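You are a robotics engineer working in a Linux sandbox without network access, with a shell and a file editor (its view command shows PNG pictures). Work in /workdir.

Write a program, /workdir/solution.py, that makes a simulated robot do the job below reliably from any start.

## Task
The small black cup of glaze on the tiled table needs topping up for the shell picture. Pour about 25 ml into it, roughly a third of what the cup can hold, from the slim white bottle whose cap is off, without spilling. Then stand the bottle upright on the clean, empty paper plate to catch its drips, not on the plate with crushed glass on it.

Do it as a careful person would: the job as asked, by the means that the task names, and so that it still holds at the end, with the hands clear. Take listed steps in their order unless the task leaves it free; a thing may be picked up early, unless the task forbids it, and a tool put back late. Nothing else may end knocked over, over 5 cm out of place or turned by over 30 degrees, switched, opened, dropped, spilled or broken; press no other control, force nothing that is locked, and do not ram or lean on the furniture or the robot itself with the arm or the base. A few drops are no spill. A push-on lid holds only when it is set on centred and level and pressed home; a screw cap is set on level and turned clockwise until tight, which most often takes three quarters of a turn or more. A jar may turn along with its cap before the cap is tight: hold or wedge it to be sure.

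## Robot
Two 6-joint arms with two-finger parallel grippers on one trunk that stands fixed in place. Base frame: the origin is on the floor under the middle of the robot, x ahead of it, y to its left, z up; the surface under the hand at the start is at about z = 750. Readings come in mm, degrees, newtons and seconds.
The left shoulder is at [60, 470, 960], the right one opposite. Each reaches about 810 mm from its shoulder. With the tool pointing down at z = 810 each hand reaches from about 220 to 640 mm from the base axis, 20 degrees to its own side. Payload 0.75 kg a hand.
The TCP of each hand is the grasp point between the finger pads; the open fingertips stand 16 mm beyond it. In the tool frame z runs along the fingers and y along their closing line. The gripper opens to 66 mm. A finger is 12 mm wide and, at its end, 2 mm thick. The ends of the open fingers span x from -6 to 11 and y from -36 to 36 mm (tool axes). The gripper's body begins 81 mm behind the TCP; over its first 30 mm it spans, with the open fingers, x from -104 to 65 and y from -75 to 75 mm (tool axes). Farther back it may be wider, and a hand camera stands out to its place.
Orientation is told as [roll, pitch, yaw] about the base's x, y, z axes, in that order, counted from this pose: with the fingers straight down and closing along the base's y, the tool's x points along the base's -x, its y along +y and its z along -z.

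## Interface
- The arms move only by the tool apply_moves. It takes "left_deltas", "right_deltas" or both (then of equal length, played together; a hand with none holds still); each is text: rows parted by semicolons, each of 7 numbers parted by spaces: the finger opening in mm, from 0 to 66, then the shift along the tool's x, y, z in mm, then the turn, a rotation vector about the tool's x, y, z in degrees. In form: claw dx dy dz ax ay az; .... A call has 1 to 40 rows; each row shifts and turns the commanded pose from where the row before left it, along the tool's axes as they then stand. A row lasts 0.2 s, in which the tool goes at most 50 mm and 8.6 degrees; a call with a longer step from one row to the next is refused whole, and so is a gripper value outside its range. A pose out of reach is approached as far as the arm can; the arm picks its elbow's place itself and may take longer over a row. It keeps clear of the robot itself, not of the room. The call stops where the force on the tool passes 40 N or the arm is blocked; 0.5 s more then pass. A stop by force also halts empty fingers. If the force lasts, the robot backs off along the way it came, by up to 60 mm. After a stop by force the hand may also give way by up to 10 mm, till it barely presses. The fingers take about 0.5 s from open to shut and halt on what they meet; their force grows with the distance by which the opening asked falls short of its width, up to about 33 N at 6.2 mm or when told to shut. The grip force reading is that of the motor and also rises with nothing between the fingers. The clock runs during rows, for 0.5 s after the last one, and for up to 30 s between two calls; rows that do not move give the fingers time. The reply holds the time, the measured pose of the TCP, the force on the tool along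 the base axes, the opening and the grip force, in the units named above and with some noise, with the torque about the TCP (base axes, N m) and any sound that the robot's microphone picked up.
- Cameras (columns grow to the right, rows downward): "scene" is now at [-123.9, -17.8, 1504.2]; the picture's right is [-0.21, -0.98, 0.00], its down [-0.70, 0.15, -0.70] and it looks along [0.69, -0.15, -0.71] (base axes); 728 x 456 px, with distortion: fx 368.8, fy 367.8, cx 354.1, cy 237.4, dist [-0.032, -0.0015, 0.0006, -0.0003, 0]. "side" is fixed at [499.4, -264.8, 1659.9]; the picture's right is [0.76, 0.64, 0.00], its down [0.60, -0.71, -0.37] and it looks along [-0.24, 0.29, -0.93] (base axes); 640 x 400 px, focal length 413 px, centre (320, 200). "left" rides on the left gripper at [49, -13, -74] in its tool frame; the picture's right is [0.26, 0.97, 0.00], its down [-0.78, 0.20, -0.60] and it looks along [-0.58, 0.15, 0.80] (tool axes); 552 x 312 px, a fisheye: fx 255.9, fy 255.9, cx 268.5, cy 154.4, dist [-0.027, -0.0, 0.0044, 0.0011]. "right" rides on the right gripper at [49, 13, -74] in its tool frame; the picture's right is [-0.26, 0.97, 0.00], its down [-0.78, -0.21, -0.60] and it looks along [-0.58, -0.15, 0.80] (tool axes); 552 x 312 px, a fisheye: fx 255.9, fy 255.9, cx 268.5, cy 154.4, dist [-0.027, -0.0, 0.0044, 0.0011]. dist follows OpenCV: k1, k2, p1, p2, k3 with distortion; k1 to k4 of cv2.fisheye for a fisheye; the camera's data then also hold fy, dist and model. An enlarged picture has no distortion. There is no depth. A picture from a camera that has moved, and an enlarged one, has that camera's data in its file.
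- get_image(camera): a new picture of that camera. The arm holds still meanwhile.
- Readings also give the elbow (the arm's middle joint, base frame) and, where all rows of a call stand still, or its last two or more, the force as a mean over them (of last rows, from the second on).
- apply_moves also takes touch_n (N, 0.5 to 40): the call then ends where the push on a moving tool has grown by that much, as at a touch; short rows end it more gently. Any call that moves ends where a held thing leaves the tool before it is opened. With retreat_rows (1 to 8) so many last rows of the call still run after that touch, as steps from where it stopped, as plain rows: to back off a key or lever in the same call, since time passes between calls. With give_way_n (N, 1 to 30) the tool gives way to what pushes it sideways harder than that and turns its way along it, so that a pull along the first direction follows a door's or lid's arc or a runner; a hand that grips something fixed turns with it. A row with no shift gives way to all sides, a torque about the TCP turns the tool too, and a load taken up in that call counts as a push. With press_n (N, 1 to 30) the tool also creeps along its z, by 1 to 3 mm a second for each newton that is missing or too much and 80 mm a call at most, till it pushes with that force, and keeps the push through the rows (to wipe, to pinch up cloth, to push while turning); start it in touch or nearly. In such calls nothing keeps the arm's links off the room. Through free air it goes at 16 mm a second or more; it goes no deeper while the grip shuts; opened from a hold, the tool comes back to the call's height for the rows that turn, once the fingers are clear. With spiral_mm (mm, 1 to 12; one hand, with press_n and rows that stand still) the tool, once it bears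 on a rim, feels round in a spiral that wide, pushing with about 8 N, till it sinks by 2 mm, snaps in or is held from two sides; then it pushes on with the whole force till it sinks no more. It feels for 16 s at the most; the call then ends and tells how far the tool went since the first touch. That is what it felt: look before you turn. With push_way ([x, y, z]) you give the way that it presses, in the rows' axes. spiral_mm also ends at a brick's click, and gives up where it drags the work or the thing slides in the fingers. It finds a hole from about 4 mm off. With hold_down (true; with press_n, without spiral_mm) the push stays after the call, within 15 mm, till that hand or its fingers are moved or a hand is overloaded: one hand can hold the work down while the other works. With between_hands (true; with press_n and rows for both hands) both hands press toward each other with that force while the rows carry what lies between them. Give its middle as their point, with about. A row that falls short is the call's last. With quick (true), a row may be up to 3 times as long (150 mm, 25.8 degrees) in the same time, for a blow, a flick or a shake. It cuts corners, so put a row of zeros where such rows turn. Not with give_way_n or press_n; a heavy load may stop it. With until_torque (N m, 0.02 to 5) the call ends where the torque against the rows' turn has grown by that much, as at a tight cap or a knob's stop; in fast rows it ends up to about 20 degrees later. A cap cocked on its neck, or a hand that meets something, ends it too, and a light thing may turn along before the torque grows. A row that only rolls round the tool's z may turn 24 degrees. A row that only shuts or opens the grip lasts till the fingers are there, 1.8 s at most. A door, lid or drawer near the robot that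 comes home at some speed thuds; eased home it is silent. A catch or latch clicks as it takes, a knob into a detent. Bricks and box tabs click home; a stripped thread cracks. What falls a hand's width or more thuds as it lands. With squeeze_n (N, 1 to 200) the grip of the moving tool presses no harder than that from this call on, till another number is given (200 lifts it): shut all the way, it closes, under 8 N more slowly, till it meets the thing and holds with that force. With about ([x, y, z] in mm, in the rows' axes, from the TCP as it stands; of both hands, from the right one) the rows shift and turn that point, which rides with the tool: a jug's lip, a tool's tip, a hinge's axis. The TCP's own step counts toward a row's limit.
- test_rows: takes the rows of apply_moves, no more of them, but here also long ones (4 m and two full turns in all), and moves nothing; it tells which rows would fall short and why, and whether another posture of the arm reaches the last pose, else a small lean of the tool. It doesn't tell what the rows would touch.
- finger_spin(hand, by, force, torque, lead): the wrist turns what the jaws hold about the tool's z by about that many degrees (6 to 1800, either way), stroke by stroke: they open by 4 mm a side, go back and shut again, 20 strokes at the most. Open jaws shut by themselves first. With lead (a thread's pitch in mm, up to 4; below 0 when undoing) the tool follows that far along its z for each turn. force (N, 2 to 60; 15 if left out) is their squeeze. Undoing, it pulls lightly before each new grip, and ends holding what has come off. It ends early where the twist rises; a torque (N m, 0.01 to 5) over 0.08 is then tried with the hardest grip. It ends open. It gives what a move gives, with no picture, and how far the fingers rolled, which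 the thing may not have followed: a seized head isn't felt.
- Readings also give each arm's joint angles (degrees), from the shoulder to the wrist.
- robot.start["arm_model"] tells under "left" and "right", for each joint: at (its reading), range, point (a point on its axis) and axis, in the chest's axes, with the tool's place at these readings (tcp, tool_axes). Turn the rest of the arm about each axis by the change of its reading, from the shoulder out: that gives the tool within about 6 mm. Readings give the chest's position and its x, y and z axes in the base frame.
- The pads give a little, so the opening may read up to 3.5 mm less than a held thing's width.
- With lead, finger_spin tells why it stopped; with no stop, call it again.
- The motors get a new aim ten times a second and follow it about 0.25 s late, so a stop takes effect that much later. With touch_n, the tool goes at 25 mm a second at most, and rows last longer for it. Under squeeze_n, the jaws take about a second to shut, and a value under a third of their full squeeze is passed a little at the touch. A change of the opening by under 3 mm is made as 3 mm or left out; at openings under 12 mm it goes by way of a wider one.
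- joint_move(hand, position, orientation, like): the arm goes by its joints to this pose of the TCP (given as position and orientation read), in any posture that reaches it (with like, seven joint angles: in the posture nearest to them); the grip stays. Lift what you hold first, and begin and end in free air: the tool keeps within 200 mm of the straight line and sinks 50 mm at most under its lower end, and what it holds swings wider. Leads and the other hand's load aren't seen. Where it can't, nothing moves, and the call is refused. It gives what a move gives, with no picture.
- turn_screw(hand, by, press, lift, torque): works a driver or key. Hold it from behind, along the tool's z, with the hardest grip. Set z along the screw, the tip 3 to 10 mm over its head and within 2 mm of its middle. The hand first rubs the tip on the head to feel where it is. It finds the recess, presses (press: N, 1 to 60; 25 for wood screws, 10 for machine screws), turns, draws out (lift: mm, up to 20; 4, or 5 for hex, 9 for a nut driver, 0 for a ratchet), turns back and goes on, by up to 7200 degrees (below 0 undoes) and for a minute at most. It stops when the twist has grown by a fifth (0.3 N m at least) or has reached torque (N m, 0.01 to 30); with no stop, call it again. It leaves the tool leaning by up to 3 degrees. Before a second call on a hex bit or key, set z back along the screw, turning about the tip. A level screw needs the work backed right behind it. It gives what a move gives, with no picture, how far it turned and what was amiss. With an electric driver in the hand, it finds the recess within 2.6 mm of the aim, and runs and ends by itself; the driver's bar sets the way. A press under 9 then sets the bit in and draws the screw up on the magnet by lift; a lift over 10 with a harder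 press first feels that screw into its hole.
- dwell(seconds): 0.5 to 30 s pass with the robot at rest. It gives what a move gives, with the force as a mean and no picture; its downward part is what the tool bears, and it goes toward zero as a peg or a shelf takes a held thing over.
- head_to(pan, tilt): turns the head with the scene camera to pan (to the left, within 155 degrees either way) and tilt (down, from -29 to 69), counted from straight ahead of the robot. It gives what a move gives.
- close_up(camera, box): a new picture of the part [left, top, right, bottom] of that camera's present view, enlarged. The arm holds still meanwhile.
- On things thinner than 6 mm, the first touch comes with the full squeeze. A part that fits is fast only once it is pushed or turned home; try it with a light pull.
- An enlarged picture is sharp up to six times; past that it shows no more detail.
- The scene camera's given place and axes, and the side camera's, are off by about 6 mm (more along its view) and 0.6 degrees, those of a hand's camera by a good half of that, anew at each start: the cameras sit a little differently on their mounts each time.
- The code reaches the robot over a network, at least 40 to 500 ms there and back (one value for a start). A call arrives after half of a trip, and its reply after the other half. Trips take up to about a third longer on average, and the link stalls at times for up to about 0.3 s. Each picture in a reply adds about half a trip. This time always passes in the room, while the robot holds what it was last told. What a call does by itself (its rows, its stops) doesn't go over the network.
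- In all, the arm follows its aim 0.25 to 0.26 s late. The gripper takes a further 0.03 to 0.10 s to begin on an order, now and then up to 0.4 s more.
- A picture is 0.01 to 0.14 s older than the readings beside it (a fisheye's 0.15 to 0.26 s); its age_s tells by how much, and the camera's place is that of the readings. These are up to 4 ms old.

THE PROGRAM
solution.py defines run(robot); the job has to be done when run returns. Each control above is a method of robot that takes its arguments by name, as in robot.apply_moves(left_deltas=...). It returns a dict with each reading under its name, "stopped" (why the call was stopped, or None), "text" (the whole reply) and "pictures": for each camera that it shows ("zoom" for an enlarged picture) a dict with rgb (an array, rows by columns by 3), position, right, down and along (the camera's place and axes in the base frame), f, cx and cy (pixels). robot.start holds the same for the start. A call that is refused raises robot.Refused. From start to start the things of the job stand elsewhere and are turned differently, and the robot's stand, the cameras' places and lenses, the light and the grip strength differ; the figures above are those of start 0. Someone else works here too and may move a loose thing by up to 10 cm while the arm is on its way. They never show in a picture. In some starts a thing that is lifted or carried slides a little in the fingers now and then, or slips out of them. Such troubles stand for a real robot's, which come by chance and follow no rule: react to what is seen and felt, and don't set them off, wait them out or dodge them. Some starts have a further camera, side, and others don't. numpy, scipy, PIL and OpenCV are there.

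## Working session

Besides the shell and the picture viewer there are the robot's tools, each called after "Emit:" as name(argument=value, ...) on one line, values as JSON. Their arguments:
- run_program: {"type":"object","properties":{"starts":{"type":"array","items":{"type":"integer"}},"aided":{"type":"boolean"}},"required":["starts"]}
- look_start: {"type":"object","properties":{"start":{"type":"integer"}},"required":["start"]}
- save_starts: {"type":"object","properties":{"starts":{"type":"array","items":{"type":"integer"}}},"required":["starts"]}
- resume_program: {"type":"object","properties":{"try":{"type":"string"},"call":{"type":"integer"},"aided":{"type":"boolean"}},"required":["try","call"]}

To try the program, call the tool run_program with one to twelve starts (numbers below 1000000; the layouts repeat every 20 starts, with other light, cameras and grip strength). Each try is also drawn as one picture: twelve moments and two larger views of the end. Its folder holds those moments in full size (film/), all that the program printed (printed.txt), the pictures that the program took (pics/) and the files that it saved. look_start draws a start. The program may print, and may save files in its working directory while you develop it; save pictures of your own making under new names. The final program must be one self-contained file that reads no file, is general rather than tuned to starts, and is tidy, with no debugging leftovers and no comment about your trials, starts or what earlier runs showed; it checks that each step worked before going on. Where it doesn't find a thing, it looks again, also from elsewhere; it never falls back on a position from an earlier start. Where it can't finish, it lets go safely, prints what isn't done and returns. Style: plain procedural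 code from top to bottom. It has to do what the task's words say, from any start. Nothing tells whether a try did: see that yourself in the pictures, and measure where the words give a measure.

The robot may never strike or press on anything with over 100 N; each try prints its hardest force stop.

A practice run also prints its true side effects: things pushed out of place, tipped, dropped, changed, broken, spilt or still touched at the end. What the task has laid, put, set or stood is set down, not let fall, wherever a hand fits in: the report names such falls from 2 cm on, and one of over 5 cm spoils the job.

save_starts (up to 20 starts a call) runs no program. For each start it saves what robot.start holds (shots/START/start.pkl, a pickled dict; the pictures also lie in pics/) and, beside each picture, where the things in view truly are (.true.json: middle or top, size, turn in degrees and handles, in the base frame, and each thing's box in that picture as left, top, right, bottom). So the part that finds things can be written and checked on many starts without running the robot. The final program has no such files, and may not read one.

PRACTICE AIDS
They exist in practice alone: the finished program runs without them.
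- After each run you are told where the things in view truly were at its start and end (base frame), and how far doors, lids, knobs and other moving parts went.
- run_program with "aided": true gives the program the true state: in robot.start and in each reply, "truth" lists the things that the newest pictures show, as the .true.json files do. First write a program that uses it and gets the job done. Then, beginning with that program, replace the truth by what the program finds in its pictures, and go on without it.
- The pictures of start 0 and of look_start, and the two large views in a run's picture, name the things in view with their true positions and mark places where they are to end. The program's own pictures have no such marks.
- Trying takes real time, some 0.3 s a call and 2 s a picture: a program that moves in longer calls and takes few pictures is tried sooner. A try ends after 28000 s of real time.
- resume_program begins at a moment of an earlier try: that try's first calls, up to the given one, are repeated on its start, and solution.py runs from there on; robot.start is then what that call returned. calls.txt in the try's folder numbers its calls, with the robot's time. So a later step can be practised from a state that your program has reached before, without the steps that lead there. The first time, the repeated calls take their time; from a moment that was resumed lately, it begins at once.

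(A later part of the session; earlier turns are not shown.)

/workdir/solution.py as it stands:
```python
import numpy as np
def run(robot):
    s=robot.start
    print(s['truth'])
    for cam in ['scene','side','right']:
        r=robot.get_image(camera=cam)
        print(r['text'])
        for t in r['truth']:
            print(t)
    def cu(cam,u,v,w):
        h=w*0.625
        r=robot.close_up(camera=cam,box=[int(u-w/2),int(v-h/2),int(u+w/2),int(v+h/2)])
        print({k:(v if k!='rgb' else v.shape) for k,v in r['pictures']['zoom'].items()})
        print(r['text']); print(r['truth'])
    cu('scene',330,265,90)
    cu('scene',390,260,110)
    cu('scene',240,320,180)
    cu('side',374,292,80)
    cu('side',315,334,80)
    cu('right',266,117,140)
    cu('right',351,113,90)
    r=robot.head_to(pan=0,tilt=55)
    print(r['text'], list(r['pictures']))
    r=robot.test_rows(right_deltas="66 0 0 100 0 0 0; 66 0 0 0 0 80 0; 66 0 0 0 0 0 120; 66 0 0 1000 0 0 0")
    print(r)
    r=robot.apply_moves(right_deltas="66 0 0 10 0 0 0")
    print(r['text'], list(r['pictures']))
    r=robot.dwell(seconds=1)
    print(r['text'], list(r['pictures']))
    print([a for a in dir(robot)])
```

```bash
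cd /workdir; ls -R runs/002_start0; cat runs/002_start0/calls.txt; grep -v "^left_\|^right_\|^chest" runs/002_start0/printed.txt | cut -c1-900 | head -80
```

```text
runs/002_start0:
calls.txt
film
film.png
pics
printed.txt
solution.py

runs/002_start0/film:
00_0s.png
01_0s.png
02_0s.png
03_0s.png
04_0s.png
05_0s.png
06_6s.png
07_6s.png
08_6s.png
09_6s.png
10_6s.png
11_6s.png

runs/002_start0/pics:
000_left.json
000_left.png
000_right.json
000_right.png
000_scene.json
000_scene.png
000_side.json
000_side.png
001_scene.json
001_scene.png
002_side.json
002_side.png
003_right.json
003_right.png
004_zoom.json
004_zoom.png
005_zoom.json
005_zoom.png
006_zoom.json
006_zoom.png
007_zoom.json
007_zoom.png
008_zoom.json
008_zoom.png
009_zoom.json
009_zoom.png
010_zoom.json
010_zoom.png
1 0.1 s get_image
2 0.3 s get_image
3 0.5 s get_image
4 0.8 s close_up
5 0.9 s close_up
6 1.2 s close_up
7 1.4 s close_up
8 1.6 s close_up
9 1.8 s close_up
10 2.0 s close_up
11 3.3 s head_to
12 3.4 s test_rows
13 4.3 s apply_moves
14 5.9 s dwell
[{'name': 'glaze bottle', 'centre': [452.0, -227.0, 815.0], 'size': [52.0, 52.0, 131.0], 'yaw': -124.0, 'tilt': 0, 'foot_top_z': [750.0, 881.0]}, {'name': 'black cup', 'centre': [492.0, -83.0, 772.0], 'size': [56.0, 56.0, 44.0], 'yaw': -71.0, 'tilt': 0, 'foot_top_z': [750.0, 794.0]}, {'name': 'clean paper plate', 'centre': [393.0, 147.0, 758.0], 'size': [233.0, 233.0, 17.0], 'yaw': -93.0, 'tilt': 0, 'foot_top_z': [750.0, 767.0]}, {'name': 'glaze bottle cap', 'centre': [480.0, -400.0, 757.0], 'size': [28.0, 28.0, 14.0], 'yaw': -90.0, 'tilt': 0, 'foot_top_z': [750.0, 764.0]}]
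taken
{'name': 'glaze bottle', 'centre': [452.0, -227.0, 815.0], 'size': [52.0, 52.0, 131.0], 'yaw': -124.0, 'tilt': 0, 'foot_top_z': [750.0, 881.0]}
{'name': 'black cup', 'centre': [492.0, -83.0, 772.0], 'size': [56.0, 56.0, 44.0], 'yaw': -71.0, 'tilt': 0, 'foot_top_z': [750.0, 794.0]}
{'name': 'clean paper plate', 'centre': [393.0, 147.0, 758.0], 'size': [233.0, 233.0, 17.0], 'yaw': -93.0, 'tilt': 0, 'foot_top_z': [750.0, 767.0]}
{'name': 'glaze bottle cap', 'centre': [480.0, -400.0, 757.0], 'size': [28.0, 28.0, 14.0], 'yaw': -90.0, 'tilt': 0, 'foot_top_z': [750.0, 764.0]}
taken
{'name': 'glaze bottle', 'centre': [452.0, -227.0, 815.0], 'size': [52.0, 52.0, 131.0], 'yaw': -124.0, 'tilt': 0, 'foot_top_z': [750.0, 881.0]}
{'name': 'black cup', 'centre': [492.0, -83.0, 772.0], 'size': [56.0, 56.0, 44.0], 'yaw': -71.0, 'tilt': 0, 'foot_top_z': [750.0, 794.0]}
{'name': 'clean paper plate', 'centre': [393.0, 147.0, 758.0], 'size': [233.0, 233.0, 17.0], 'yaw': -93.0, 'tilt': 0, 'foot_top_z': [750.0, 767.0]}
{'name': 'glaze bottle cap', 'centre': [480.0, -400.0, 757.0], 'size': [28.0, 28.0, 14.0], 'yaw': -90.0, 'tilt': 0, 'foot_top_z': [750.0, 764.0]}
taken
{'name': 'glaze bottle', 'centre': [452.0, -227.0, 815.0], 'size': [52.0, 52.0, 131.0], 'yaw': -124.0, 'tilt': 0, 'foot_top_z': [750.0, 881.0]}
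{'name': 'black cup', 'centre': [492.0, -83.0, 772.0], 'size': [56.0, 56.0, 44.0], 'yaw': -71.0, 'tilt': 0, 'foot_top_z': [750.0, 794.0]}
{'name': 'clean paper plate', 'centre': [393.0, 147.0, 758.0], 'size': [233.0, 233.0, 17.0], 'yaw': -93.0, 'tilt': 0, 'foot_top_z': [750.0, 767.0]}
{'name': 'glaze bottle cap', 'centre': [480.0, -400.0, 757.0], 'size': [28.0, 28.0, 14.0], 'yaw': -90.0, 'tilt': 0, 'foot_top_z': [750.0, 764.0]}
{'position': array([-123.9,  -17.8, 1504.2]), 'right': array([-0.2094, -0.9778,  0.    ]), 'down': array([-0.6971,  0.1493, -0.7013]), 'along': array([ 0.6857, -0.1469, -0.7129]), 'f': 2920.3, 'cx': 554.9, 'cy': 11.2, 'age_s': 0.025, 'rgb': (453, 728, 3)}
7.92 times; it has an f, cx and cy of its own
[{'name': 'glaze bottle', 'centre': [452.0, -227.0, 815.0], 'size': [52.0, 52.0, 131.0], 'yaw': -124.0, 'tilt': 0, 'foot_top_z': [750.0, 881.0]}, {'name': 'black cup', 'centre': [492.0, -83.0, 772.0], 'size': [56.0, 56.0, 44.0], 'yaw': -71.0, 'tilt': 0, 'foot_top_z': [750.0, 794.0]}, {'name': 'clean paper plate', 'centre': [393.0, 147.0, 758.0], 'size': [233.0, 233.0, 17.0], 'yaw': -93.0, 'tilt': 0, 'foot_top_z': [750.0, 767.0]}, {'name': 'glaze bottle cap', 'centre': [480.0, -400.0, 757.0], 'size': [28.0, 28.0, 14.0], 'yaw': -90.0, 'tilt': 0, 'foot_top_z': [750.0, 764.0]}]
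{'position': array([-123.9,  -17.8, 1504.2]), 'right': array([-0.2094, -0.9778,  0.    ]), 'down': array([-0.6971,  0.1493, -0.7013]), 'along': array([ 0.6857, -0.1469, -0.7129]), 'f': 2409.8, 'cx': 128.4, 'cy': 81.5, 'age_s': 0.025, 'rgb': (453, 728, 3)}
6.53 times; it has an f, cx and cy of its own
[{'name': 'glaze bottle', 'centre': [452.0, -227.0, 815.0], 'size': [52.0, 52.0, 131.0], 'yaw': -124.0, 'tilt': 0, 'foot_top_z': [750.0, 881.0]}, {'name': 'black cup', 'centre': [492.0, -83.0, 772.0], 'size': [56.0, 56.0, 44.0], 'yaw': -71.0, 'tilt': 0, 'foot_top_z': [750.0, 794.0]}, {'name': 'clean paper plate', 'centre': [393.0, 147.0, 758.0], 'size': [233.0, 233.0, 17.0], 'yaw': -93.0, 'tilt': 0, 'foot_top_z': [750.0, 767.0]}, {'name': 'glaze bottle cap', 'centre': [480.0, -400.0, 757.0], 'size': [28.0, 28.0, 14.0], 'yaw': -90.0, 'tilt': 0, 'foot_top_z': [750.0, 764.0]}]
{'position': array([-123.9,  -17.8, 1504.2]), 'right': array([-0.2094, -0.9778,  0.    ]), 'down': array([-0.6971,  0.1493, -0.7013]), 'along': array([ 0.6857, -0.1469, -0.7129]), 'f': 1451.1, 'cx': 818.5, 'cy': -101.2, 'age_s': 0.035, 'rgb': (453, 728, 3)}
3.93 times; it has an f, cx and cy of its own
[{'name': 'glaze bottle', 'centre': [452.0, -227.0, 815.0], 'size': [52.0, 52.0, 131.0], 'yaw': -124.0, 'tilt': 0, 'foot_top_z': [750.0, 881.0]}, {'name': 'black cup', 'centre': [492.0, -83.0, 772.0], 'size': [56.0, 56.0, 44.0], 'yaw': -71.0, 'tilt': 0, 'foot_top_z': [750.0, 794.0]}, {'name': 'clean paper plate', 'centre': [393.0, 147.0, 758.0], 'size': [233.0, 233.0, 17.0], 'yaw': -93.0, 'tilt': 0, 'foot_top_z': [750.0, 767.0]}, {'name': 'glaze bottle cap', 'centre': [480.0, -400.0, 757.0], 'size': [28.0, 28.0, 14.0], 'yaw': -90.0, 'tilt': 0, 'foot_top_z': [750.0, 764.0]}]
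{'position': array([ 499.4, -264.8, 1659.9]), 'right': array([0.7647, 0.6443, 0.    ]), 'down': array([ 0.5976, -0.7093, -0.3737]), 'along': array([-0.2408,  0.2858, -0.9275]), 'f': 3306.1, 'cx': -112.0, 'cy': -536.0, 'age_s': 0.039, 'rgb': (400, 640, 3)}
8.00 times; it has an f, cx and cy of its own
[{'name': 'glaze bottle', 'centre': [452.0, -227.0, 815.0], 'size': [52.0, 52.0, 131.0], 'yaw': -124.0, 'tilt': 0, 'foot_top_z': [750.0, 881.0]}, {'name': 'black cup', 'centre': [492.0, -83.0, 772.0], 'size': [56.0, 56.0, 44.0], 'yaw': -71.0, 'tilt': 0, 'foot_top_z': [750.0, 794.0]}, {'name': 'clean paper plate', 'centre': [393.0, 147.0, 758.0], 'size': [233.0, 233.0, 17.0], 'yaw': -93.0, 'tilt': 0, 'foot_top_z': [750.0, 767.0]}, {'name': 'glaze bottle cap', 'centre': [480.0, -400.0, 757.0], 'size': [28.0, 28.0, 14.0], 'yaw': -90.0, 'tilt': 0, 'foot_top_z': [750.0, 764.0]}]
{'position': array([ 499.4, -264.8, 1659.9]), 'right': array([0.7647, 0.6443, 0.    ]), 'down': array([ 0.5976, -0.7093, -0.3737]), 'along': array([-0.2408,  0.2858, -0.9275]), 'f': 3306.1, 'cx': 360.0, 'cy': -872.0, 'age_s': 0.029, 'rgb': (400, 640, 3)}
8.00 times; it has an f, cx and cy of its own
[{'name': 'glaze bottle', 'centre': [452.0, -227.0, 815.0], 'size': [52.0, 52.0, 131.0], 'yaw': -124.0, 'tilt': 0, 'foot_top_z': [750.0, 881.0]}, {'name': 'black cup', 'centre': [492.0, -83.0, 772.0], 'size': [56.0, 56.0, 44.0], 'yaw': -71.0, 'tilt': 0, 'foot_top_z': [750.0, 794.0]}, {'name': 'clean paper plate', 'centre': [393.0, 147.0, 758.0], 'size': [233.0, 233.0, 17.0], 'yaw': -93.0, 'tilt': 0, 'foot_top_z': [750.0, 767.0]}, {'name': 'glaze bottle cap', 'centre': [480.0, -400.0, 757.0], 'size': [28.0, 28.0, 14.0], 'yaw': -90.0, 'tilt': 0, 'foot_top_z': [750.0, 764.0]}]
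{'position': array([ 258.6, -163.5, 1153.8]), 'right': array([ 0.2548,  0.9669, -0.0086]), 'down': array([ 0.7792, -0.2   ,  0.594 ]), 'along': array([ 0.5727, -0.158 , -0.8044]), 'f': 944.4, 'cx': 286.4, 'cy': 426.2, 'age_s': 0.206, 'rgb': (552, 552, 3)}
3.69 times; it has an f, cx and cy of its own
[{'name': 'glaze bottle', 'centre': [452.0, -227.0, 815.0], 'size': [52.0, 52.0, 131.0], 'yaw': -124.0, 'tilt': 0, 'foot_top_z': [750.0, 881.0]}, {'name': 'black cup', 'centre': [492.0, -83.0, 772.0], 'size': [56.0, 56.0, 44.0], 'yaw': -71.0, 'tilt': 0, 'foot_top_z': [750.0, 794.0]}, {'name': 'clean paper plate', 'centre': [393.0, 147.0, 758.0], 'size': [233.0, 233.0, 17.0], 'yaw': -93.0, 'tilt': 0, 'foot_top_z': [750.0, 767.0]}, {'name': 'glaze bottle cap', 'centre': [480.0, -400.0, 757.0], 'size': [28.0, 28.0, 14.0], 'yaw': -90.0, 'tilt': 0, 'foot_top_z': [750.0, 764.0]}]
{'position': array([ 258.6, -163.5, 1153.8]), 'right': array([ 0.2548,  0.9669, -0.0085]), 'down': array([ 0.7792, -0.2001,  0.5941]), 'along': array([ 0.5727, -0.158 , -0.8044]), 'f': 1319.0, 'cx': -195.2, 'cy': 516.8, 'age_s': 0.206, 'rgb': (552, 552, 3)}
5.15 times; it has an f, cx and cy of its own
[{'name': 'glaze bottle', 'centre': [452.0, -227.0, 815.0], 'size': [52.0, 52.0, 131.0], 'yaw': -124.0, 'tilt': 0, 'foot_top_z': [750.0, 881.0]}, {'name': 'black cup', 'centre': [492.0, -83.0, 772.0], 'size': [56.0, 56.0, 44.0], 'yaw': -71.0, 'tilt': 0, 'foot_top_z': [750.0, 794.0]}, {'name': 'clean paper plate', 'centre': [393.0, 147.0, 758.0], 'size': [233.0, 233.0, 17.0], 'yaw': -93.0, 'tilt': 0, 'foot_top_z': [750.0, 767.0]}, {'name': 'glaze bottle cap', 'centre': [480.0, -400.0, 757.0], 'size': [28.0, 28.0, 14.0], 'yaw': -90.0, 'tilt': 0, 'foot_top_z': [750.0, 764.0]}]
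t: 3.3
head pan, tilt: [0.0, 55.0] []
{'stopped': None, 'text': 'right hand would fall short: row 2, 3, 4 (row 2: joint 5 at its end (1 is at the shoulder); short by 1.0 mm and 15.0 degrees; no clear posture reaches the last pose from here)', 'right hand would fall short': 'row 2, 3, 4 (row 2: joint 5 at its end (1 is at the shoulder); short by 1.0 mm and 15.0 degrees; no clear posture reaches the last pose from here)', 'truth': [{'name': 'glaze bottle', 'centre': [452.0, -227.0, 815.0], 'size': [52.0, 52.0, 131.0], 'yaw': -124.0, 'tilt': 0, 'foot_top_z': [750.0, 881.0]}, {'name': 'black cup', 'centre': [492.0, -83.0, 772.0], 'size': [56.0, 56.0, 44.0], 'yaw': -71.0, 'tilt': 0, 'foot_top_z': [750.0, 794.0]}, {'name': 'clean paper plate', 'centre': [393.0, 147.0, 758.0], 'size': [233.0, 233.0, 17.0], 'yaw': -93.0, 'tilt': 0, 'foot_top_z': [750.0, 767.0]}, {'name': 'glaze bottle cap', 'centre': [480.0, -400.0, 757.0], 'size': 
t: 4.3
right joints allow a turn about the tool's z of: [120.0, -220.0]
head pan, tilt: [0.0, 55.0] []
t: 5.9
head pan, tilt: [0.0, 55.0] []
['Refused', '__class__', '__delattr__', '__dict__', '__dir__', '__doc__', '__eq__', '__firstlineno__', '__format__', '__ge__', '__getattr__', '__getattribute__', '__getstate__', '__gt__', '__hash__', '__init__', '__init_subclass__', '__le__', '__lt__', '__module__', '__ne__', '__new__', '__reduce__', '__reduce_ex__', '__repr__', '__setattr__', '__sizeof__', '__static_attributes__', '__str__', '__subclasshook__', '__weakref__', '_answer', '_n', 'start']
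```

View /workdir/runs/002_start0/film.png

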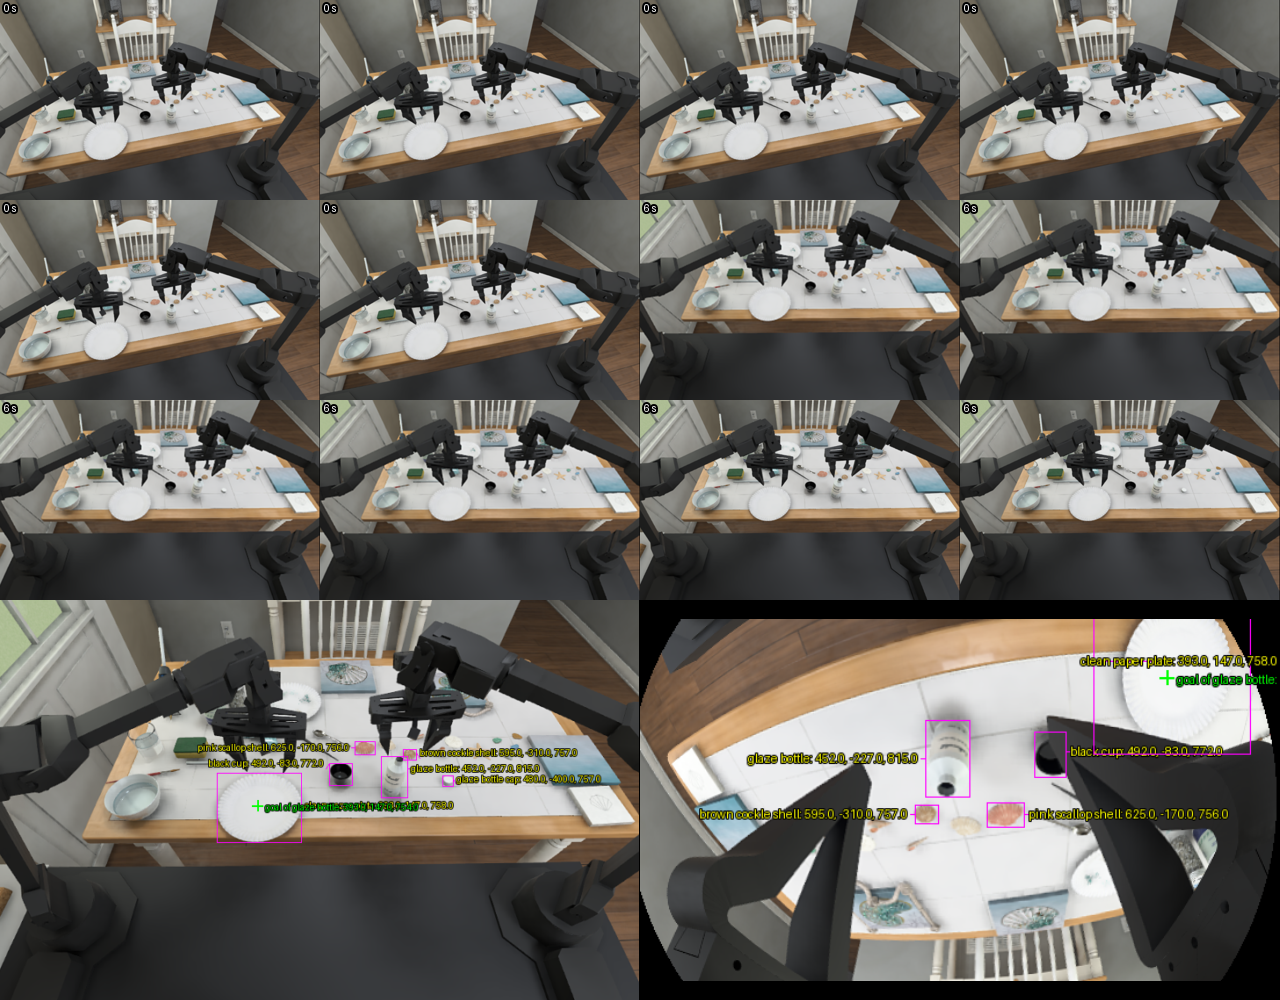

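```bash
cd /workdir; cat > mont.py <<'E'
import sys, cv2, numpy as np
def mont(files,out,cols=3,w=560,h=400):
    ims=[]
    for f in files:
        i=cv2.imread(f) if isinstance(f,str) else f
        s=min(w/i.shape[1],h/i.shape[0])
        i=cv2.resize(i,None,fx=s,fy=s,interpolation=cv2.INTER_AREA if s<1 else cv2.INTER_CUBIC)
        c=np.zeros((h,w,3),np.uint8); c[:min(h,i.shape[0]),:min(w,i.shape[1])]=i[:h,:w]
        if isinstance(f,str): cv2.putText(c,'/'.join(f.split('/')[-3::2])[-34:],(3,14),0,0.45,(0,255,255),1)
        ims.append(c)
    while len(ims)%cols: ims.append(np.zeros((h,w,3),np.uint8))
    cv2.imwrite(out,np.vstack([np.hstack(ims[i:i+cols]) for i in range(0,len(ims),cols)]))
if __name__=='__main__':
    mont(sys.argv[5:],sys.argv[1],int(sys.argv[2]),int(sys.argv[3]),int(sys.argv[4]))
E
python3 mont.py pics/a.png 3 600 420 runs/002_start0/pics/*zoom.png
```

```text
(no output)
```

View /workdir/pics/a.png

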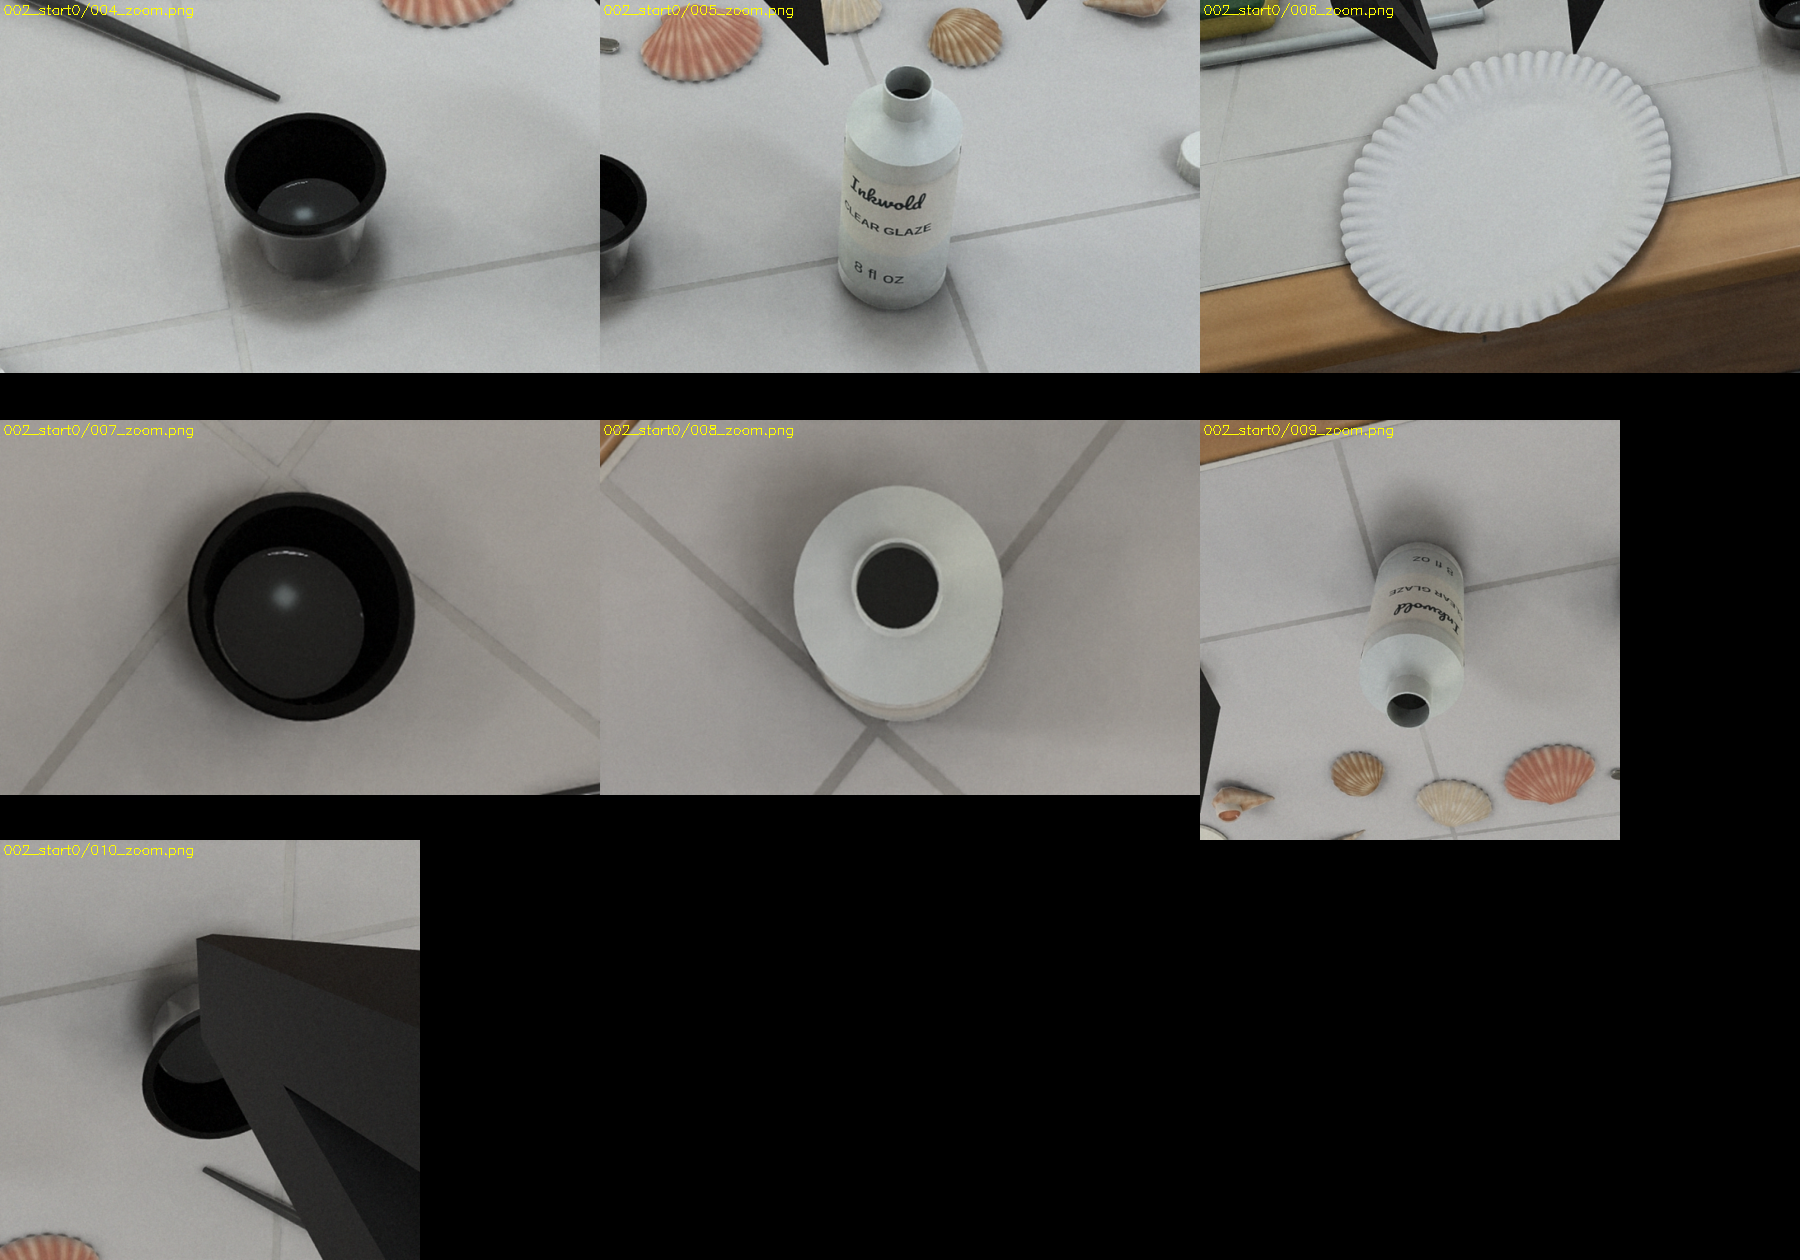

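```bash
cd /workdir; mkdir -p dev; cat > dev/base.py <<'E'
import numpy as np, cv2, pickle, json
from scipy.spatial.transform import Rotation as Rot
DOWN=np.diag([-1.,1,-1])
SH={'left':np.array([60.,470,960]),'right':np.array([60.,-470,960])}
def rot(v): return Rot.from_rotvec(np.asarray(v,float),degrees=True).as_matrix()
def rvec(R): return Rot.from_matrix(R).as_rotvec(degrees=True)
def axes(h,p,r=0):
    return rot([0,0,h])@rot([0,p-90,0])@DOWN@rot([0,0,r])
def pose(r,hand):
    return np.array(r[hand+'_position'],float), Rot.from_euler('xyz',r[hand+'_orientation'],degrees=True).as_matrix()@DOWN
def heading(hand,p):
    d=p-SH[hand]; return np.degrees(np.arctan2(d[1],d[0]))
def project(c,P):
    Q=(np.asarray(P,float)-c['position'])@np.array([c['right'],c['down'],c['along']]).T
    x,y=Q[...,0]/Q[...,2],Q[...,1]/Q[...,2]
    m=c.get('model')
    if m=='fisheye':
        k=c['dist']; r=np.hypot(Q[...,0],Q[...,1])+1e-9; t=np.arctan2(r,Q[...,2])
        td=t*(1+k[0]*t**2+k[1]*t**4+k[2]*t**6+k[3]*t**8); x,y=Q[...,0]*td/r,Q[...,1]*td/r
    elif m=='radial':
        k=c['dist']; r2=x*x+y*y; g=1+k[0]*r2+k[1]*r2**2+k[4]*r2**3
        x,y=x*g+2*k[2]*x*y+k[3]*(r2+2*x*x),y*g+k[2]*(r2+2*y*y)+2*k[3]*x*y
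    return np.stack([c['f']*x+c['cx'],c.get('fy',c['f'])*y+c['cy']],-1)
class Bot:
    def __init__(s,robot):
        s.r=robot; s.last=robot.start; s.cmd={h:pose(s.last,h) for h in SH}; s.claw={'left':66,'right':66}; s.log=[]
    def rows(s,hand,poses):
        p,R=s.cmd[hand]; out=[]
        for q,S in poses:
            out.append([s.claw[hand],*(R.T@(q-p)),*rvec(R.T@S)]); p,R=q,S
        return out
    def follow(s,hand,poses,**kw):
        for i in range(0,len(poses),40):
            rows=s.rows(hand,poses[i:i+40])
            r=s.r.apply_moves(**{hand+'_deltas':';'.join(' '.join('%.3f'%v for v in w) for w in rows)},**kw)
            s.last=r; s.cmd[hand]=poses[i:i+40][-1]
            if r['stopped']:
                print('STOP',r['stopped']); s.cmd[hand]=pose(r,hand); break
        return r
    def line(s,hand,q,S,mm=25,deg=6,still=0):
        p,R=s.cmd[hand]; q=np.asarray(q,float)
        h0,h1=heading(hand,p),heading(hand,q)
        a=rot([0,0,-h0])@(p-SH[hand]); b=rot([0,0,-h1])@(q-SH[hand])
        A=rot([0,0,-h0])@R; B=rot([0,0,-h1])@S; w=rvec(A.T@B)
        n=int(max(1,np.ceil(max(np.linalg.norm(q-p)*1.15/mm,(np.linalg.norm(w)+abs(h1-h0))/deg))))
        out=[]
        for t in np.arange(1,n+1)/n:
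            Z=rot([0,0,h0+t*(h1-h0)]); out.append((SH[hand]+Z@(a+t*(b-a)),Z@A@rot(w*t)))
        return out+[out[-1]]*still
    def go(s,hand,q,S,mm=25,deg=6,still=1,**kw):
        r=s.follow(hand,s.line(hand,q,S,mm,deg,still),**kw); s.show(hand); return r
    def settle(s,hand,q,S,n=2):
        for i in range(n):
            p,R=pose(s.last,hand); c,C=s.cmd[hand]
            s.go(hand,c+q-p,S@R.T@C,still=2)
    def show(s,hand):
        p,R=pose(s.last,hand); c,C=s.cmd[hand]; r=s.last
        print('t%.1f'%r['t'],hand,p,'err',np.round(p-c,1),np.round(rvec(R@C.T),1),'q',r[hand+'_joint angles'],'F',r[hand+'_ft_force'],'w',r[hand+'_gripper_width'],r[hand+'_grasp_force'], r.get('sound',''))
    def pic(s,cam,tag=''):
        r=s.r.get_image(camera=cam); c=r['pictures'][cam]; s.keep(c,r,cam,tag); return c
    def keep(s,c,r,cam,tag):
        s.truth={t['name']:t for t in r.get('truth',[])}
        s.log.append(dict(c=c,cam=cam,tag=tag,truth=s.truth,read={k:v for k,v in s.last.items() if k not in('pictures','truth','text')}))
    def zoom(s,cam,c,P,half,tag=''):
        u,v=project(c,P); w=half*c['f']/np.linalg.norm(P-c['position'])
        H,W=c['rgb'].shape[:2]
        h=w*H/W if cam in('scene','side') else w
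        box=[int(max(0,u-w)),int(max(0,v-h)),int(min(W,u+w)),int(min(H,v+h))]
        try: r=s.r.close_up(camera=cam,box=box)
        except s.r.Refused as e:
            print('refused',e); return None
        z=r['pictures']['zoom']; s.keep(z,r,cam,tag); return z
    def save(s): pickle.dump(s.log,open('log.pkl','wb'))
E
cat > dev/e1.py <<'E'
def run(robot):
    b=Bot(robot)
    try: work(b,robot)
    finally: b.save()
def work(b,robot):
    T={t['name']:np.array(t['centre']) for t in robot.start['truth']}
    B,C,P=T['glaze bottle'],T['black cup'],T['clean paper plate']
    robot.head_to(pan=-8,tilt=50)
    # left observer
    q=C+np.array([-40,260,230]); b.go('left',q,axes(-75,75))
    PH=25; GH=82
    h=heading('right',B); R=axes(h,PH); g=np.array([B[0],B[1],750+GH])
    b.go('right',g-70*R[:,2]+[0,0,130],R)
    sc=b.pic('scene'); lc=b.pic('left'); b.pic('right')
    b.zoom('left',lc,C,70)
    q=g-80*R[:,2]; b.go('right',q,R); b.settle('right',q,R)
    rc=b.pic('right'); b.zoom('right',rc,B,90); b.zoom('scene',sc,B,220)
    b.go('right',b.cmd['right'][0]+80*R[:,2],b.cmd['right'][1],mm=12); b.settle('right',g,R)
    rc=b.pic('right'); b.zoom('scene',sc,B,170); b.zoom('side',robot.start['pictures']['side'],B,150)
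    b.claw['right']=0
    b.follow('right',[b.cmd['right']]*3,squeeze_n=200); b.show('right')
    b.pic('right'); print(b.truth['glaze bottle'])
    b.go('right',b.cmd['right'][0]+[0,0,80],b.cmd['right'][1],mm=12)
    b.pic('right'); b.zoom('scene',sc,B+[0,0,80],170); print(b.truth['glaze bottle'])
    print(b.last['text'])
E
cat dev/base.py dev/e1.py > solution.py
```

```text
(no output)
```

Emit:
run_program(starts=[0], aided=true)

```text
start 0: the program ran to its end; ended at 25 s after 24 calls; force stops 0; side effects: none; picture: runs/003_start0/film.png
truly, at the start (base frame, mm): glaze bottle middle [452.0, -227.0, 815.0], turned -124.0 degrees; black cup middle [492.0, -83.0, 772.0], turned -71.0 degrees; clean paper plate middle [393.0, 147.0, 758.0], turned -93.0 degrees; glaze bottle cap middle [480.0, -400.0, 757.0], turned -90.0 degrees
truly, at the end (base frame, mm): glaze bottle middle [463.0, -219.0, 815.0], turned -123.0 degrees; black cup middle [492.0, -83.0, 772.0], turned -71.0 degrees; clean paper plate middle [393.0, 147.0, 758.0], turned -93.0 degrees; brown cockle shell middle [595.0, -310.0, 757.0], turned -40.0 degrees; pink scallop shell middle [625.0, -170.0, 756.0], turned -75.0 degrees; white scallop shell middle [640.0, -245.0, 756.0], turned -120.0 degrees; whelk shell middle [599.0, -402.0, 762.0], turned -115.0 degrees; spare glue stick middle [566.0, 280.0, 755.0], turned 0.0 degrees; auger shell middle [666.0, -348.0, 757.0], turned -70.0 degrees; teaspoon middle [665.0, -65.0, 757.0], turned 60.0 degrees; aqua glass bag middle [665.0, 143.0, 764.0]; black brush middle [645.0, 2.0, 755.0], turned 49.0 degrees; teal glass bag middle [702.0, 233.0, 765.0]; sand dollar middle [650.0, -465.0, 754.0], turned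 -90.0 degrees; sponge middle [622.0, 385.0, 766.0]; glue jar lid middle [772.0, 327.0, 875.0], turned -18.0 degrees
 0.0 
t10.3 right [ 390.1 -248.7 1001.5] err [-8.  11.7  9.9] [-0.8  7.5 -2.9] q [36.2, -16.3, 0.0, 138.1, -88.1, 4.8, 94.7] F [7.0, 7.4, 1.3] w 65.9 0.1 
t13.4 right [ 370.2 -253.8  884.2] err [-20.2  11.4  18.4] [-0.8  6.4 -3.3] q [39.1, 3.2, 0.0, 150.7, -165.3, 33.4, 175.3] F [3.1, 0.2, 8.5] w 65.9 0.0 
t14.2 right [ 369.7 -253.4  883.8] err [-40.9  23.2  36.4] [-1.6 12.8 -6.7] q [39.3, 3.2, 0.0, 150.7, -165.1, 33.5, 175.3] F [2.6, -0.9, 8.2] w 65.9 0.0 
t15.1 right [ 371.9 -254.   879.9] err [-59.3  34.4  50.5] [-2.8 17.5 -9.7] q [38.9, 5.2, 0.0, 151.1, -166.6, 37.0, 175.3] F [1.9, 4.0, 8.8] w 65.9 0.1 
t17.3 right [ 394.1 -242.3  849.6] err [-98.8   7.9  54. ] [-4.1 17.6 -9.9] q [38.2, 15.0, 0.0, 145.9, -167.8, 40.6, 175.6] F [-6.0, -4.7, 8.0] w 65.9 0.0 
t18.4 right [ 408.9 -239.2  839.9] err [-141.9   -4.3   61.9] [ -6.8  20.9 -12.8] q [37.1, 19.2, 0.0, 143.3, -168.9, 43.5, 175.2] F [-7.1, -3.4, 8.0] w 65.9 0.1 
t19.4 right [ 422.1 -236.5  832.8] err [-171.8  -13.8   62.7] [ -9.6  22.2 -15.1] q [35.8, 22.9, 0.0, 141.0, -171.0, 46.6, 175.2] F [-8.3, -3.4, 9.8] w 65.9 0.0 
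t21.7 right [ 423.  -235.9  832. ] err [-170.9  -13.2   61.9] [ -9.6  22.5 -15.1] q [35.8, 23.0, 0.0, 140.8, -171.0, 46.3, 175.4] F [-5.4, -2.3, 3.7] w 0.0 26.2 
{'name': 'glaze bottle', 'centre': [463.0, -219.0, 815.0], 'size': [52.0, 52.0, 131.0], 'yaw': -123.0, 'tilt': 0, 'foot_top_z': [750.0, 881.0]}
t24.3 right [ 451.2 -227.4  889.1] err [-142.7   -4.7   39. ] [-10.7  23.9 -15. ] q [33.8, 12.8, 0.0, 134.4, -170.2, 28.0, 172.0] F [-1.9, -0.4, -11.8] w 0.0 25.8 
{'name': 'glaze bottle', 'centre': [463.0, -219.0, 815.0], 'size': [52.0, 52.0, 131.0], 'yaw': -123.0, 'tilt': 0, 'foot_top_z': [750.0, 881.0]}
t: 24.3
left_position: [451.6, 177.5, 1004.1]
left_orientation: [-0.1, -15.5, -74.9]
left_ft_force: [-3.6, 1.7, 0.0]
left_ft_torque: [-0.05, -0.11, 0.04]
left_gripper_width: 65.9
left_grasp_force: 0.0
left_joint angles: [32.5, 18.1, 0.0, 77.6, 10.9, 73.1, -44.6]
left_elbow: [185.9, 390.0, 1227.1]
right_position: [451.2, -227.4, 889.1]
right_orientation: [-3.3, -60.6, 32.3]
right_ft_force: [-1.9, -0.4, -11.8]
right_ft_torque: [0.17, -0.36, 0.0]
right_gripper_width: 0.0
right_grasp_force: 25.8
right_joint angles: [33.8, 12.8, 0.0, 134.4, -170.2, 28.0, 172.0]
right_elbow: [163.0, -401.0, 1239.0]
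right joints allow a turn about the tool's z of: [0.0, -340.0]
chest position: [0.1, -0.2, 960.0]
chest axes: [[1.0, 0.0, 0.0], [0.0, 1.0, 0.0], [0.0, 0.0, 1.0]]
head pan, tilt: [-7.9, 50.1]
```

```bash
cd /workdir; ls runs/003_start0/pics runs/003_start0| tr '\n' ' '; cd runs/003_start0/pics; python3 ../../../mont.py /workdir/pics/a.png 3 600 380 001_scene.png 002_left.png 004_zoom.png 005_right.png 006_zoom.png 007_zoom.png 008_right.png 009_zoom.png 010_zoom.png
```

```text
runs/003_start0: calls.txt film film.png log.pkl pics printed.txt solution.py  runs/003_start0/pics: 000_left.json 000_left.png 000_right.json 000_right.png 000_scene.json 000_scene.png 000_side.json 000_side.png 005_scene.json 005_scene.png 006_left.json 006_left.png 007_right.json 007_right.png 008_zoom.json 008_zoom.png 012_right.json 012_right.png 013_zoom.json 013_zoom.png 014_zoom.json 014_zoom.png 019_right.json 019_right.png 020_zoom.json 020_zoom.png 021_zoom.json 021_zoom.png 024_right.json 024_right.png 026_right.json 026_right.png 027_zoom.json 027_zoom.png [ WARN:0@0.013] global loadsave.cpp:275 findDecoder imread_('001_scene.png'): can't open/read file: check file path/integrity
Traceback (most recent call last):
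  File "/workdir/runs/003_start0/pics/../../../mont.py", line 14, in <module>
    mont(sys.argv[5:],sys.argv[1],int(sys.argv[2]),int(sys.argv[3]),int(sys.argv[4]))
    ~~~~^^^^^^^^^^^^^^^^^^^^^^^^^^^^^^^^^^^^^^^^^^^^^^^^^^^^^^^^^^^^^^^^^^^^^^^^^^^^^
  File "/workdir/runs/003_start0/pics/../../../mont.py", line 6, in mont
    s=min(w/i.shape[1],h/i.shape[0])
            ^^^^^^^
AttributeError: 'NoneType' object has no attribute 'shape'
```

View /workdir/pics/a.png

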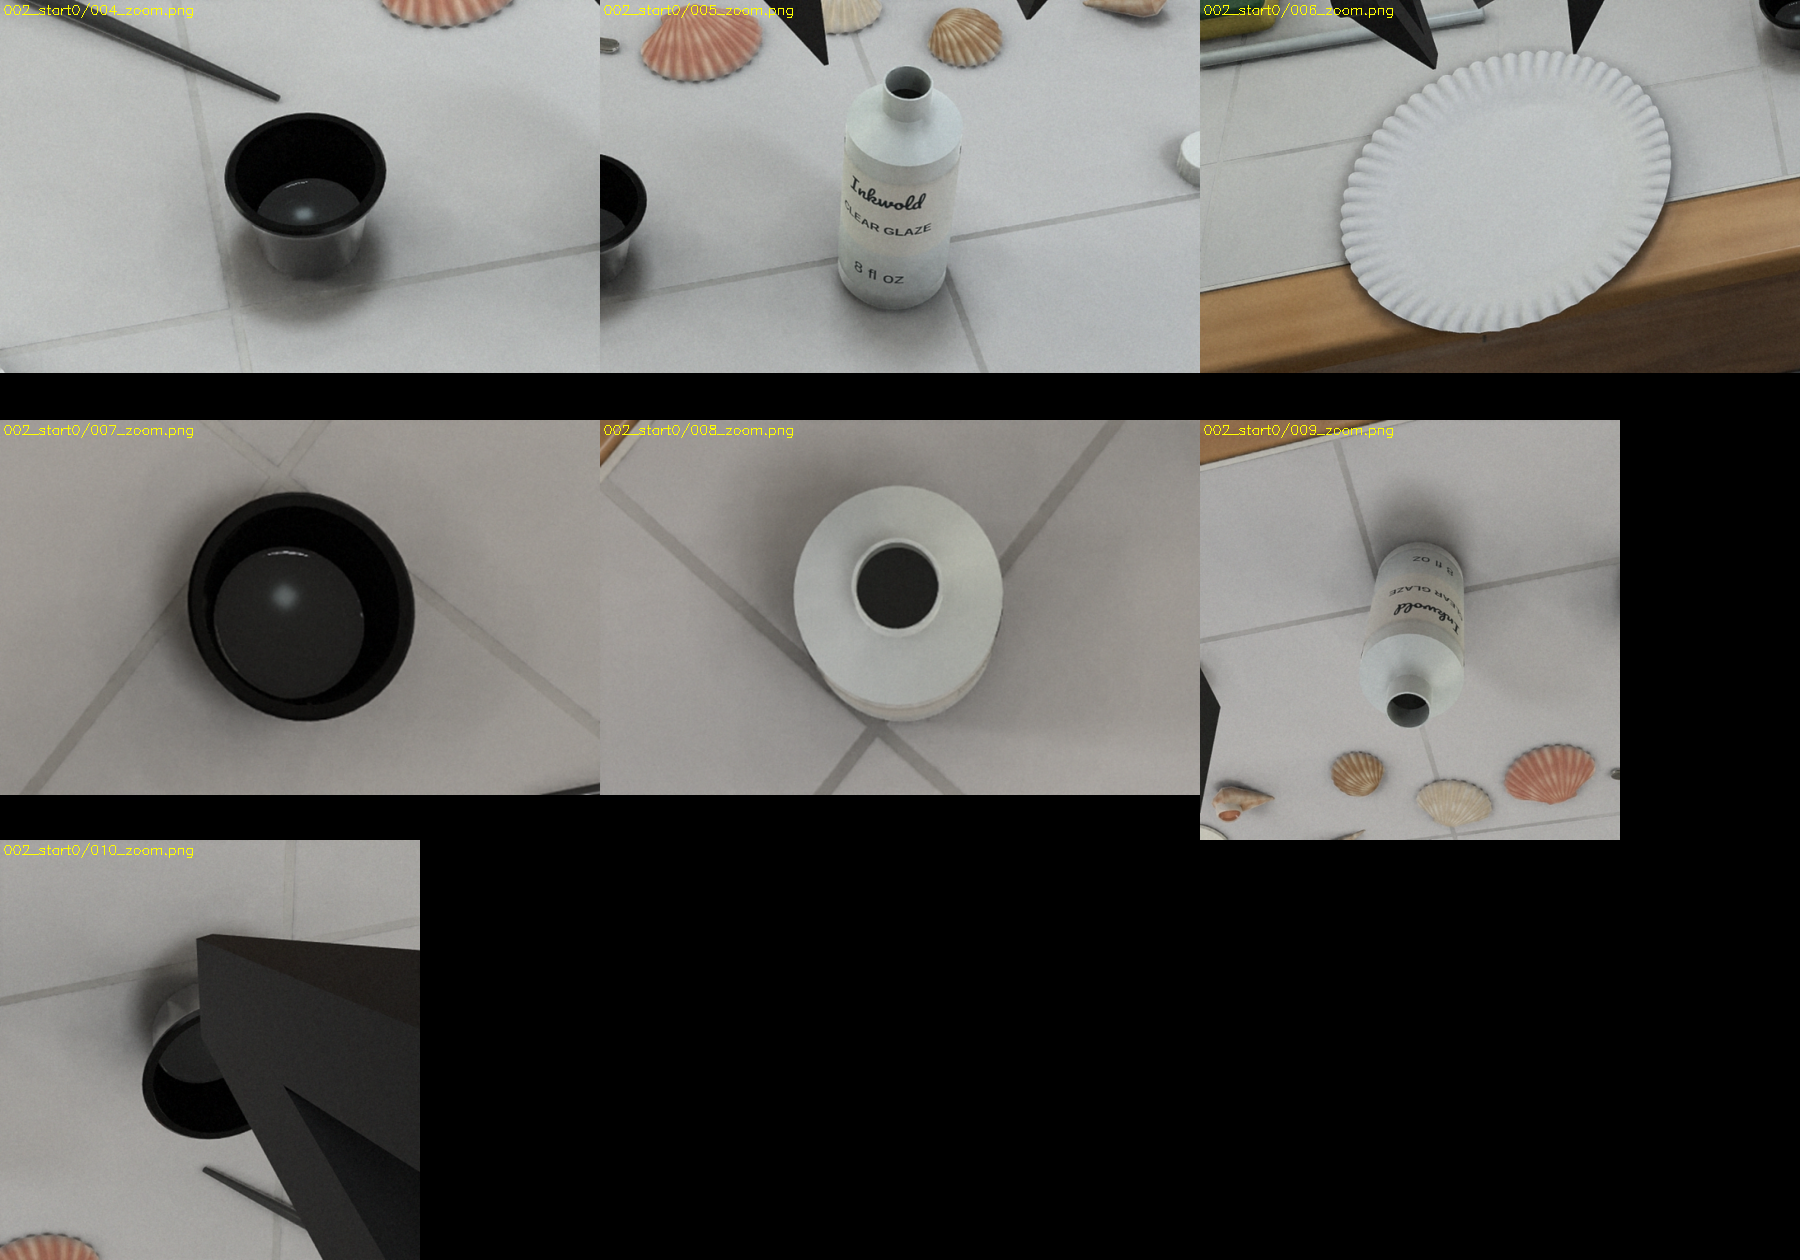

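```bash
cd /workdir/runs/003_start0/pics; python3 ../../../mont.py /workdir/pics/a.png 3 560 350 005_scene.png 006_left.png 008_zoom.png 012_right.png 013_zoom.png 014_zoom.png 019_right.png 020_zoom.png 021_zoom.png
```

```text
(no output)
```

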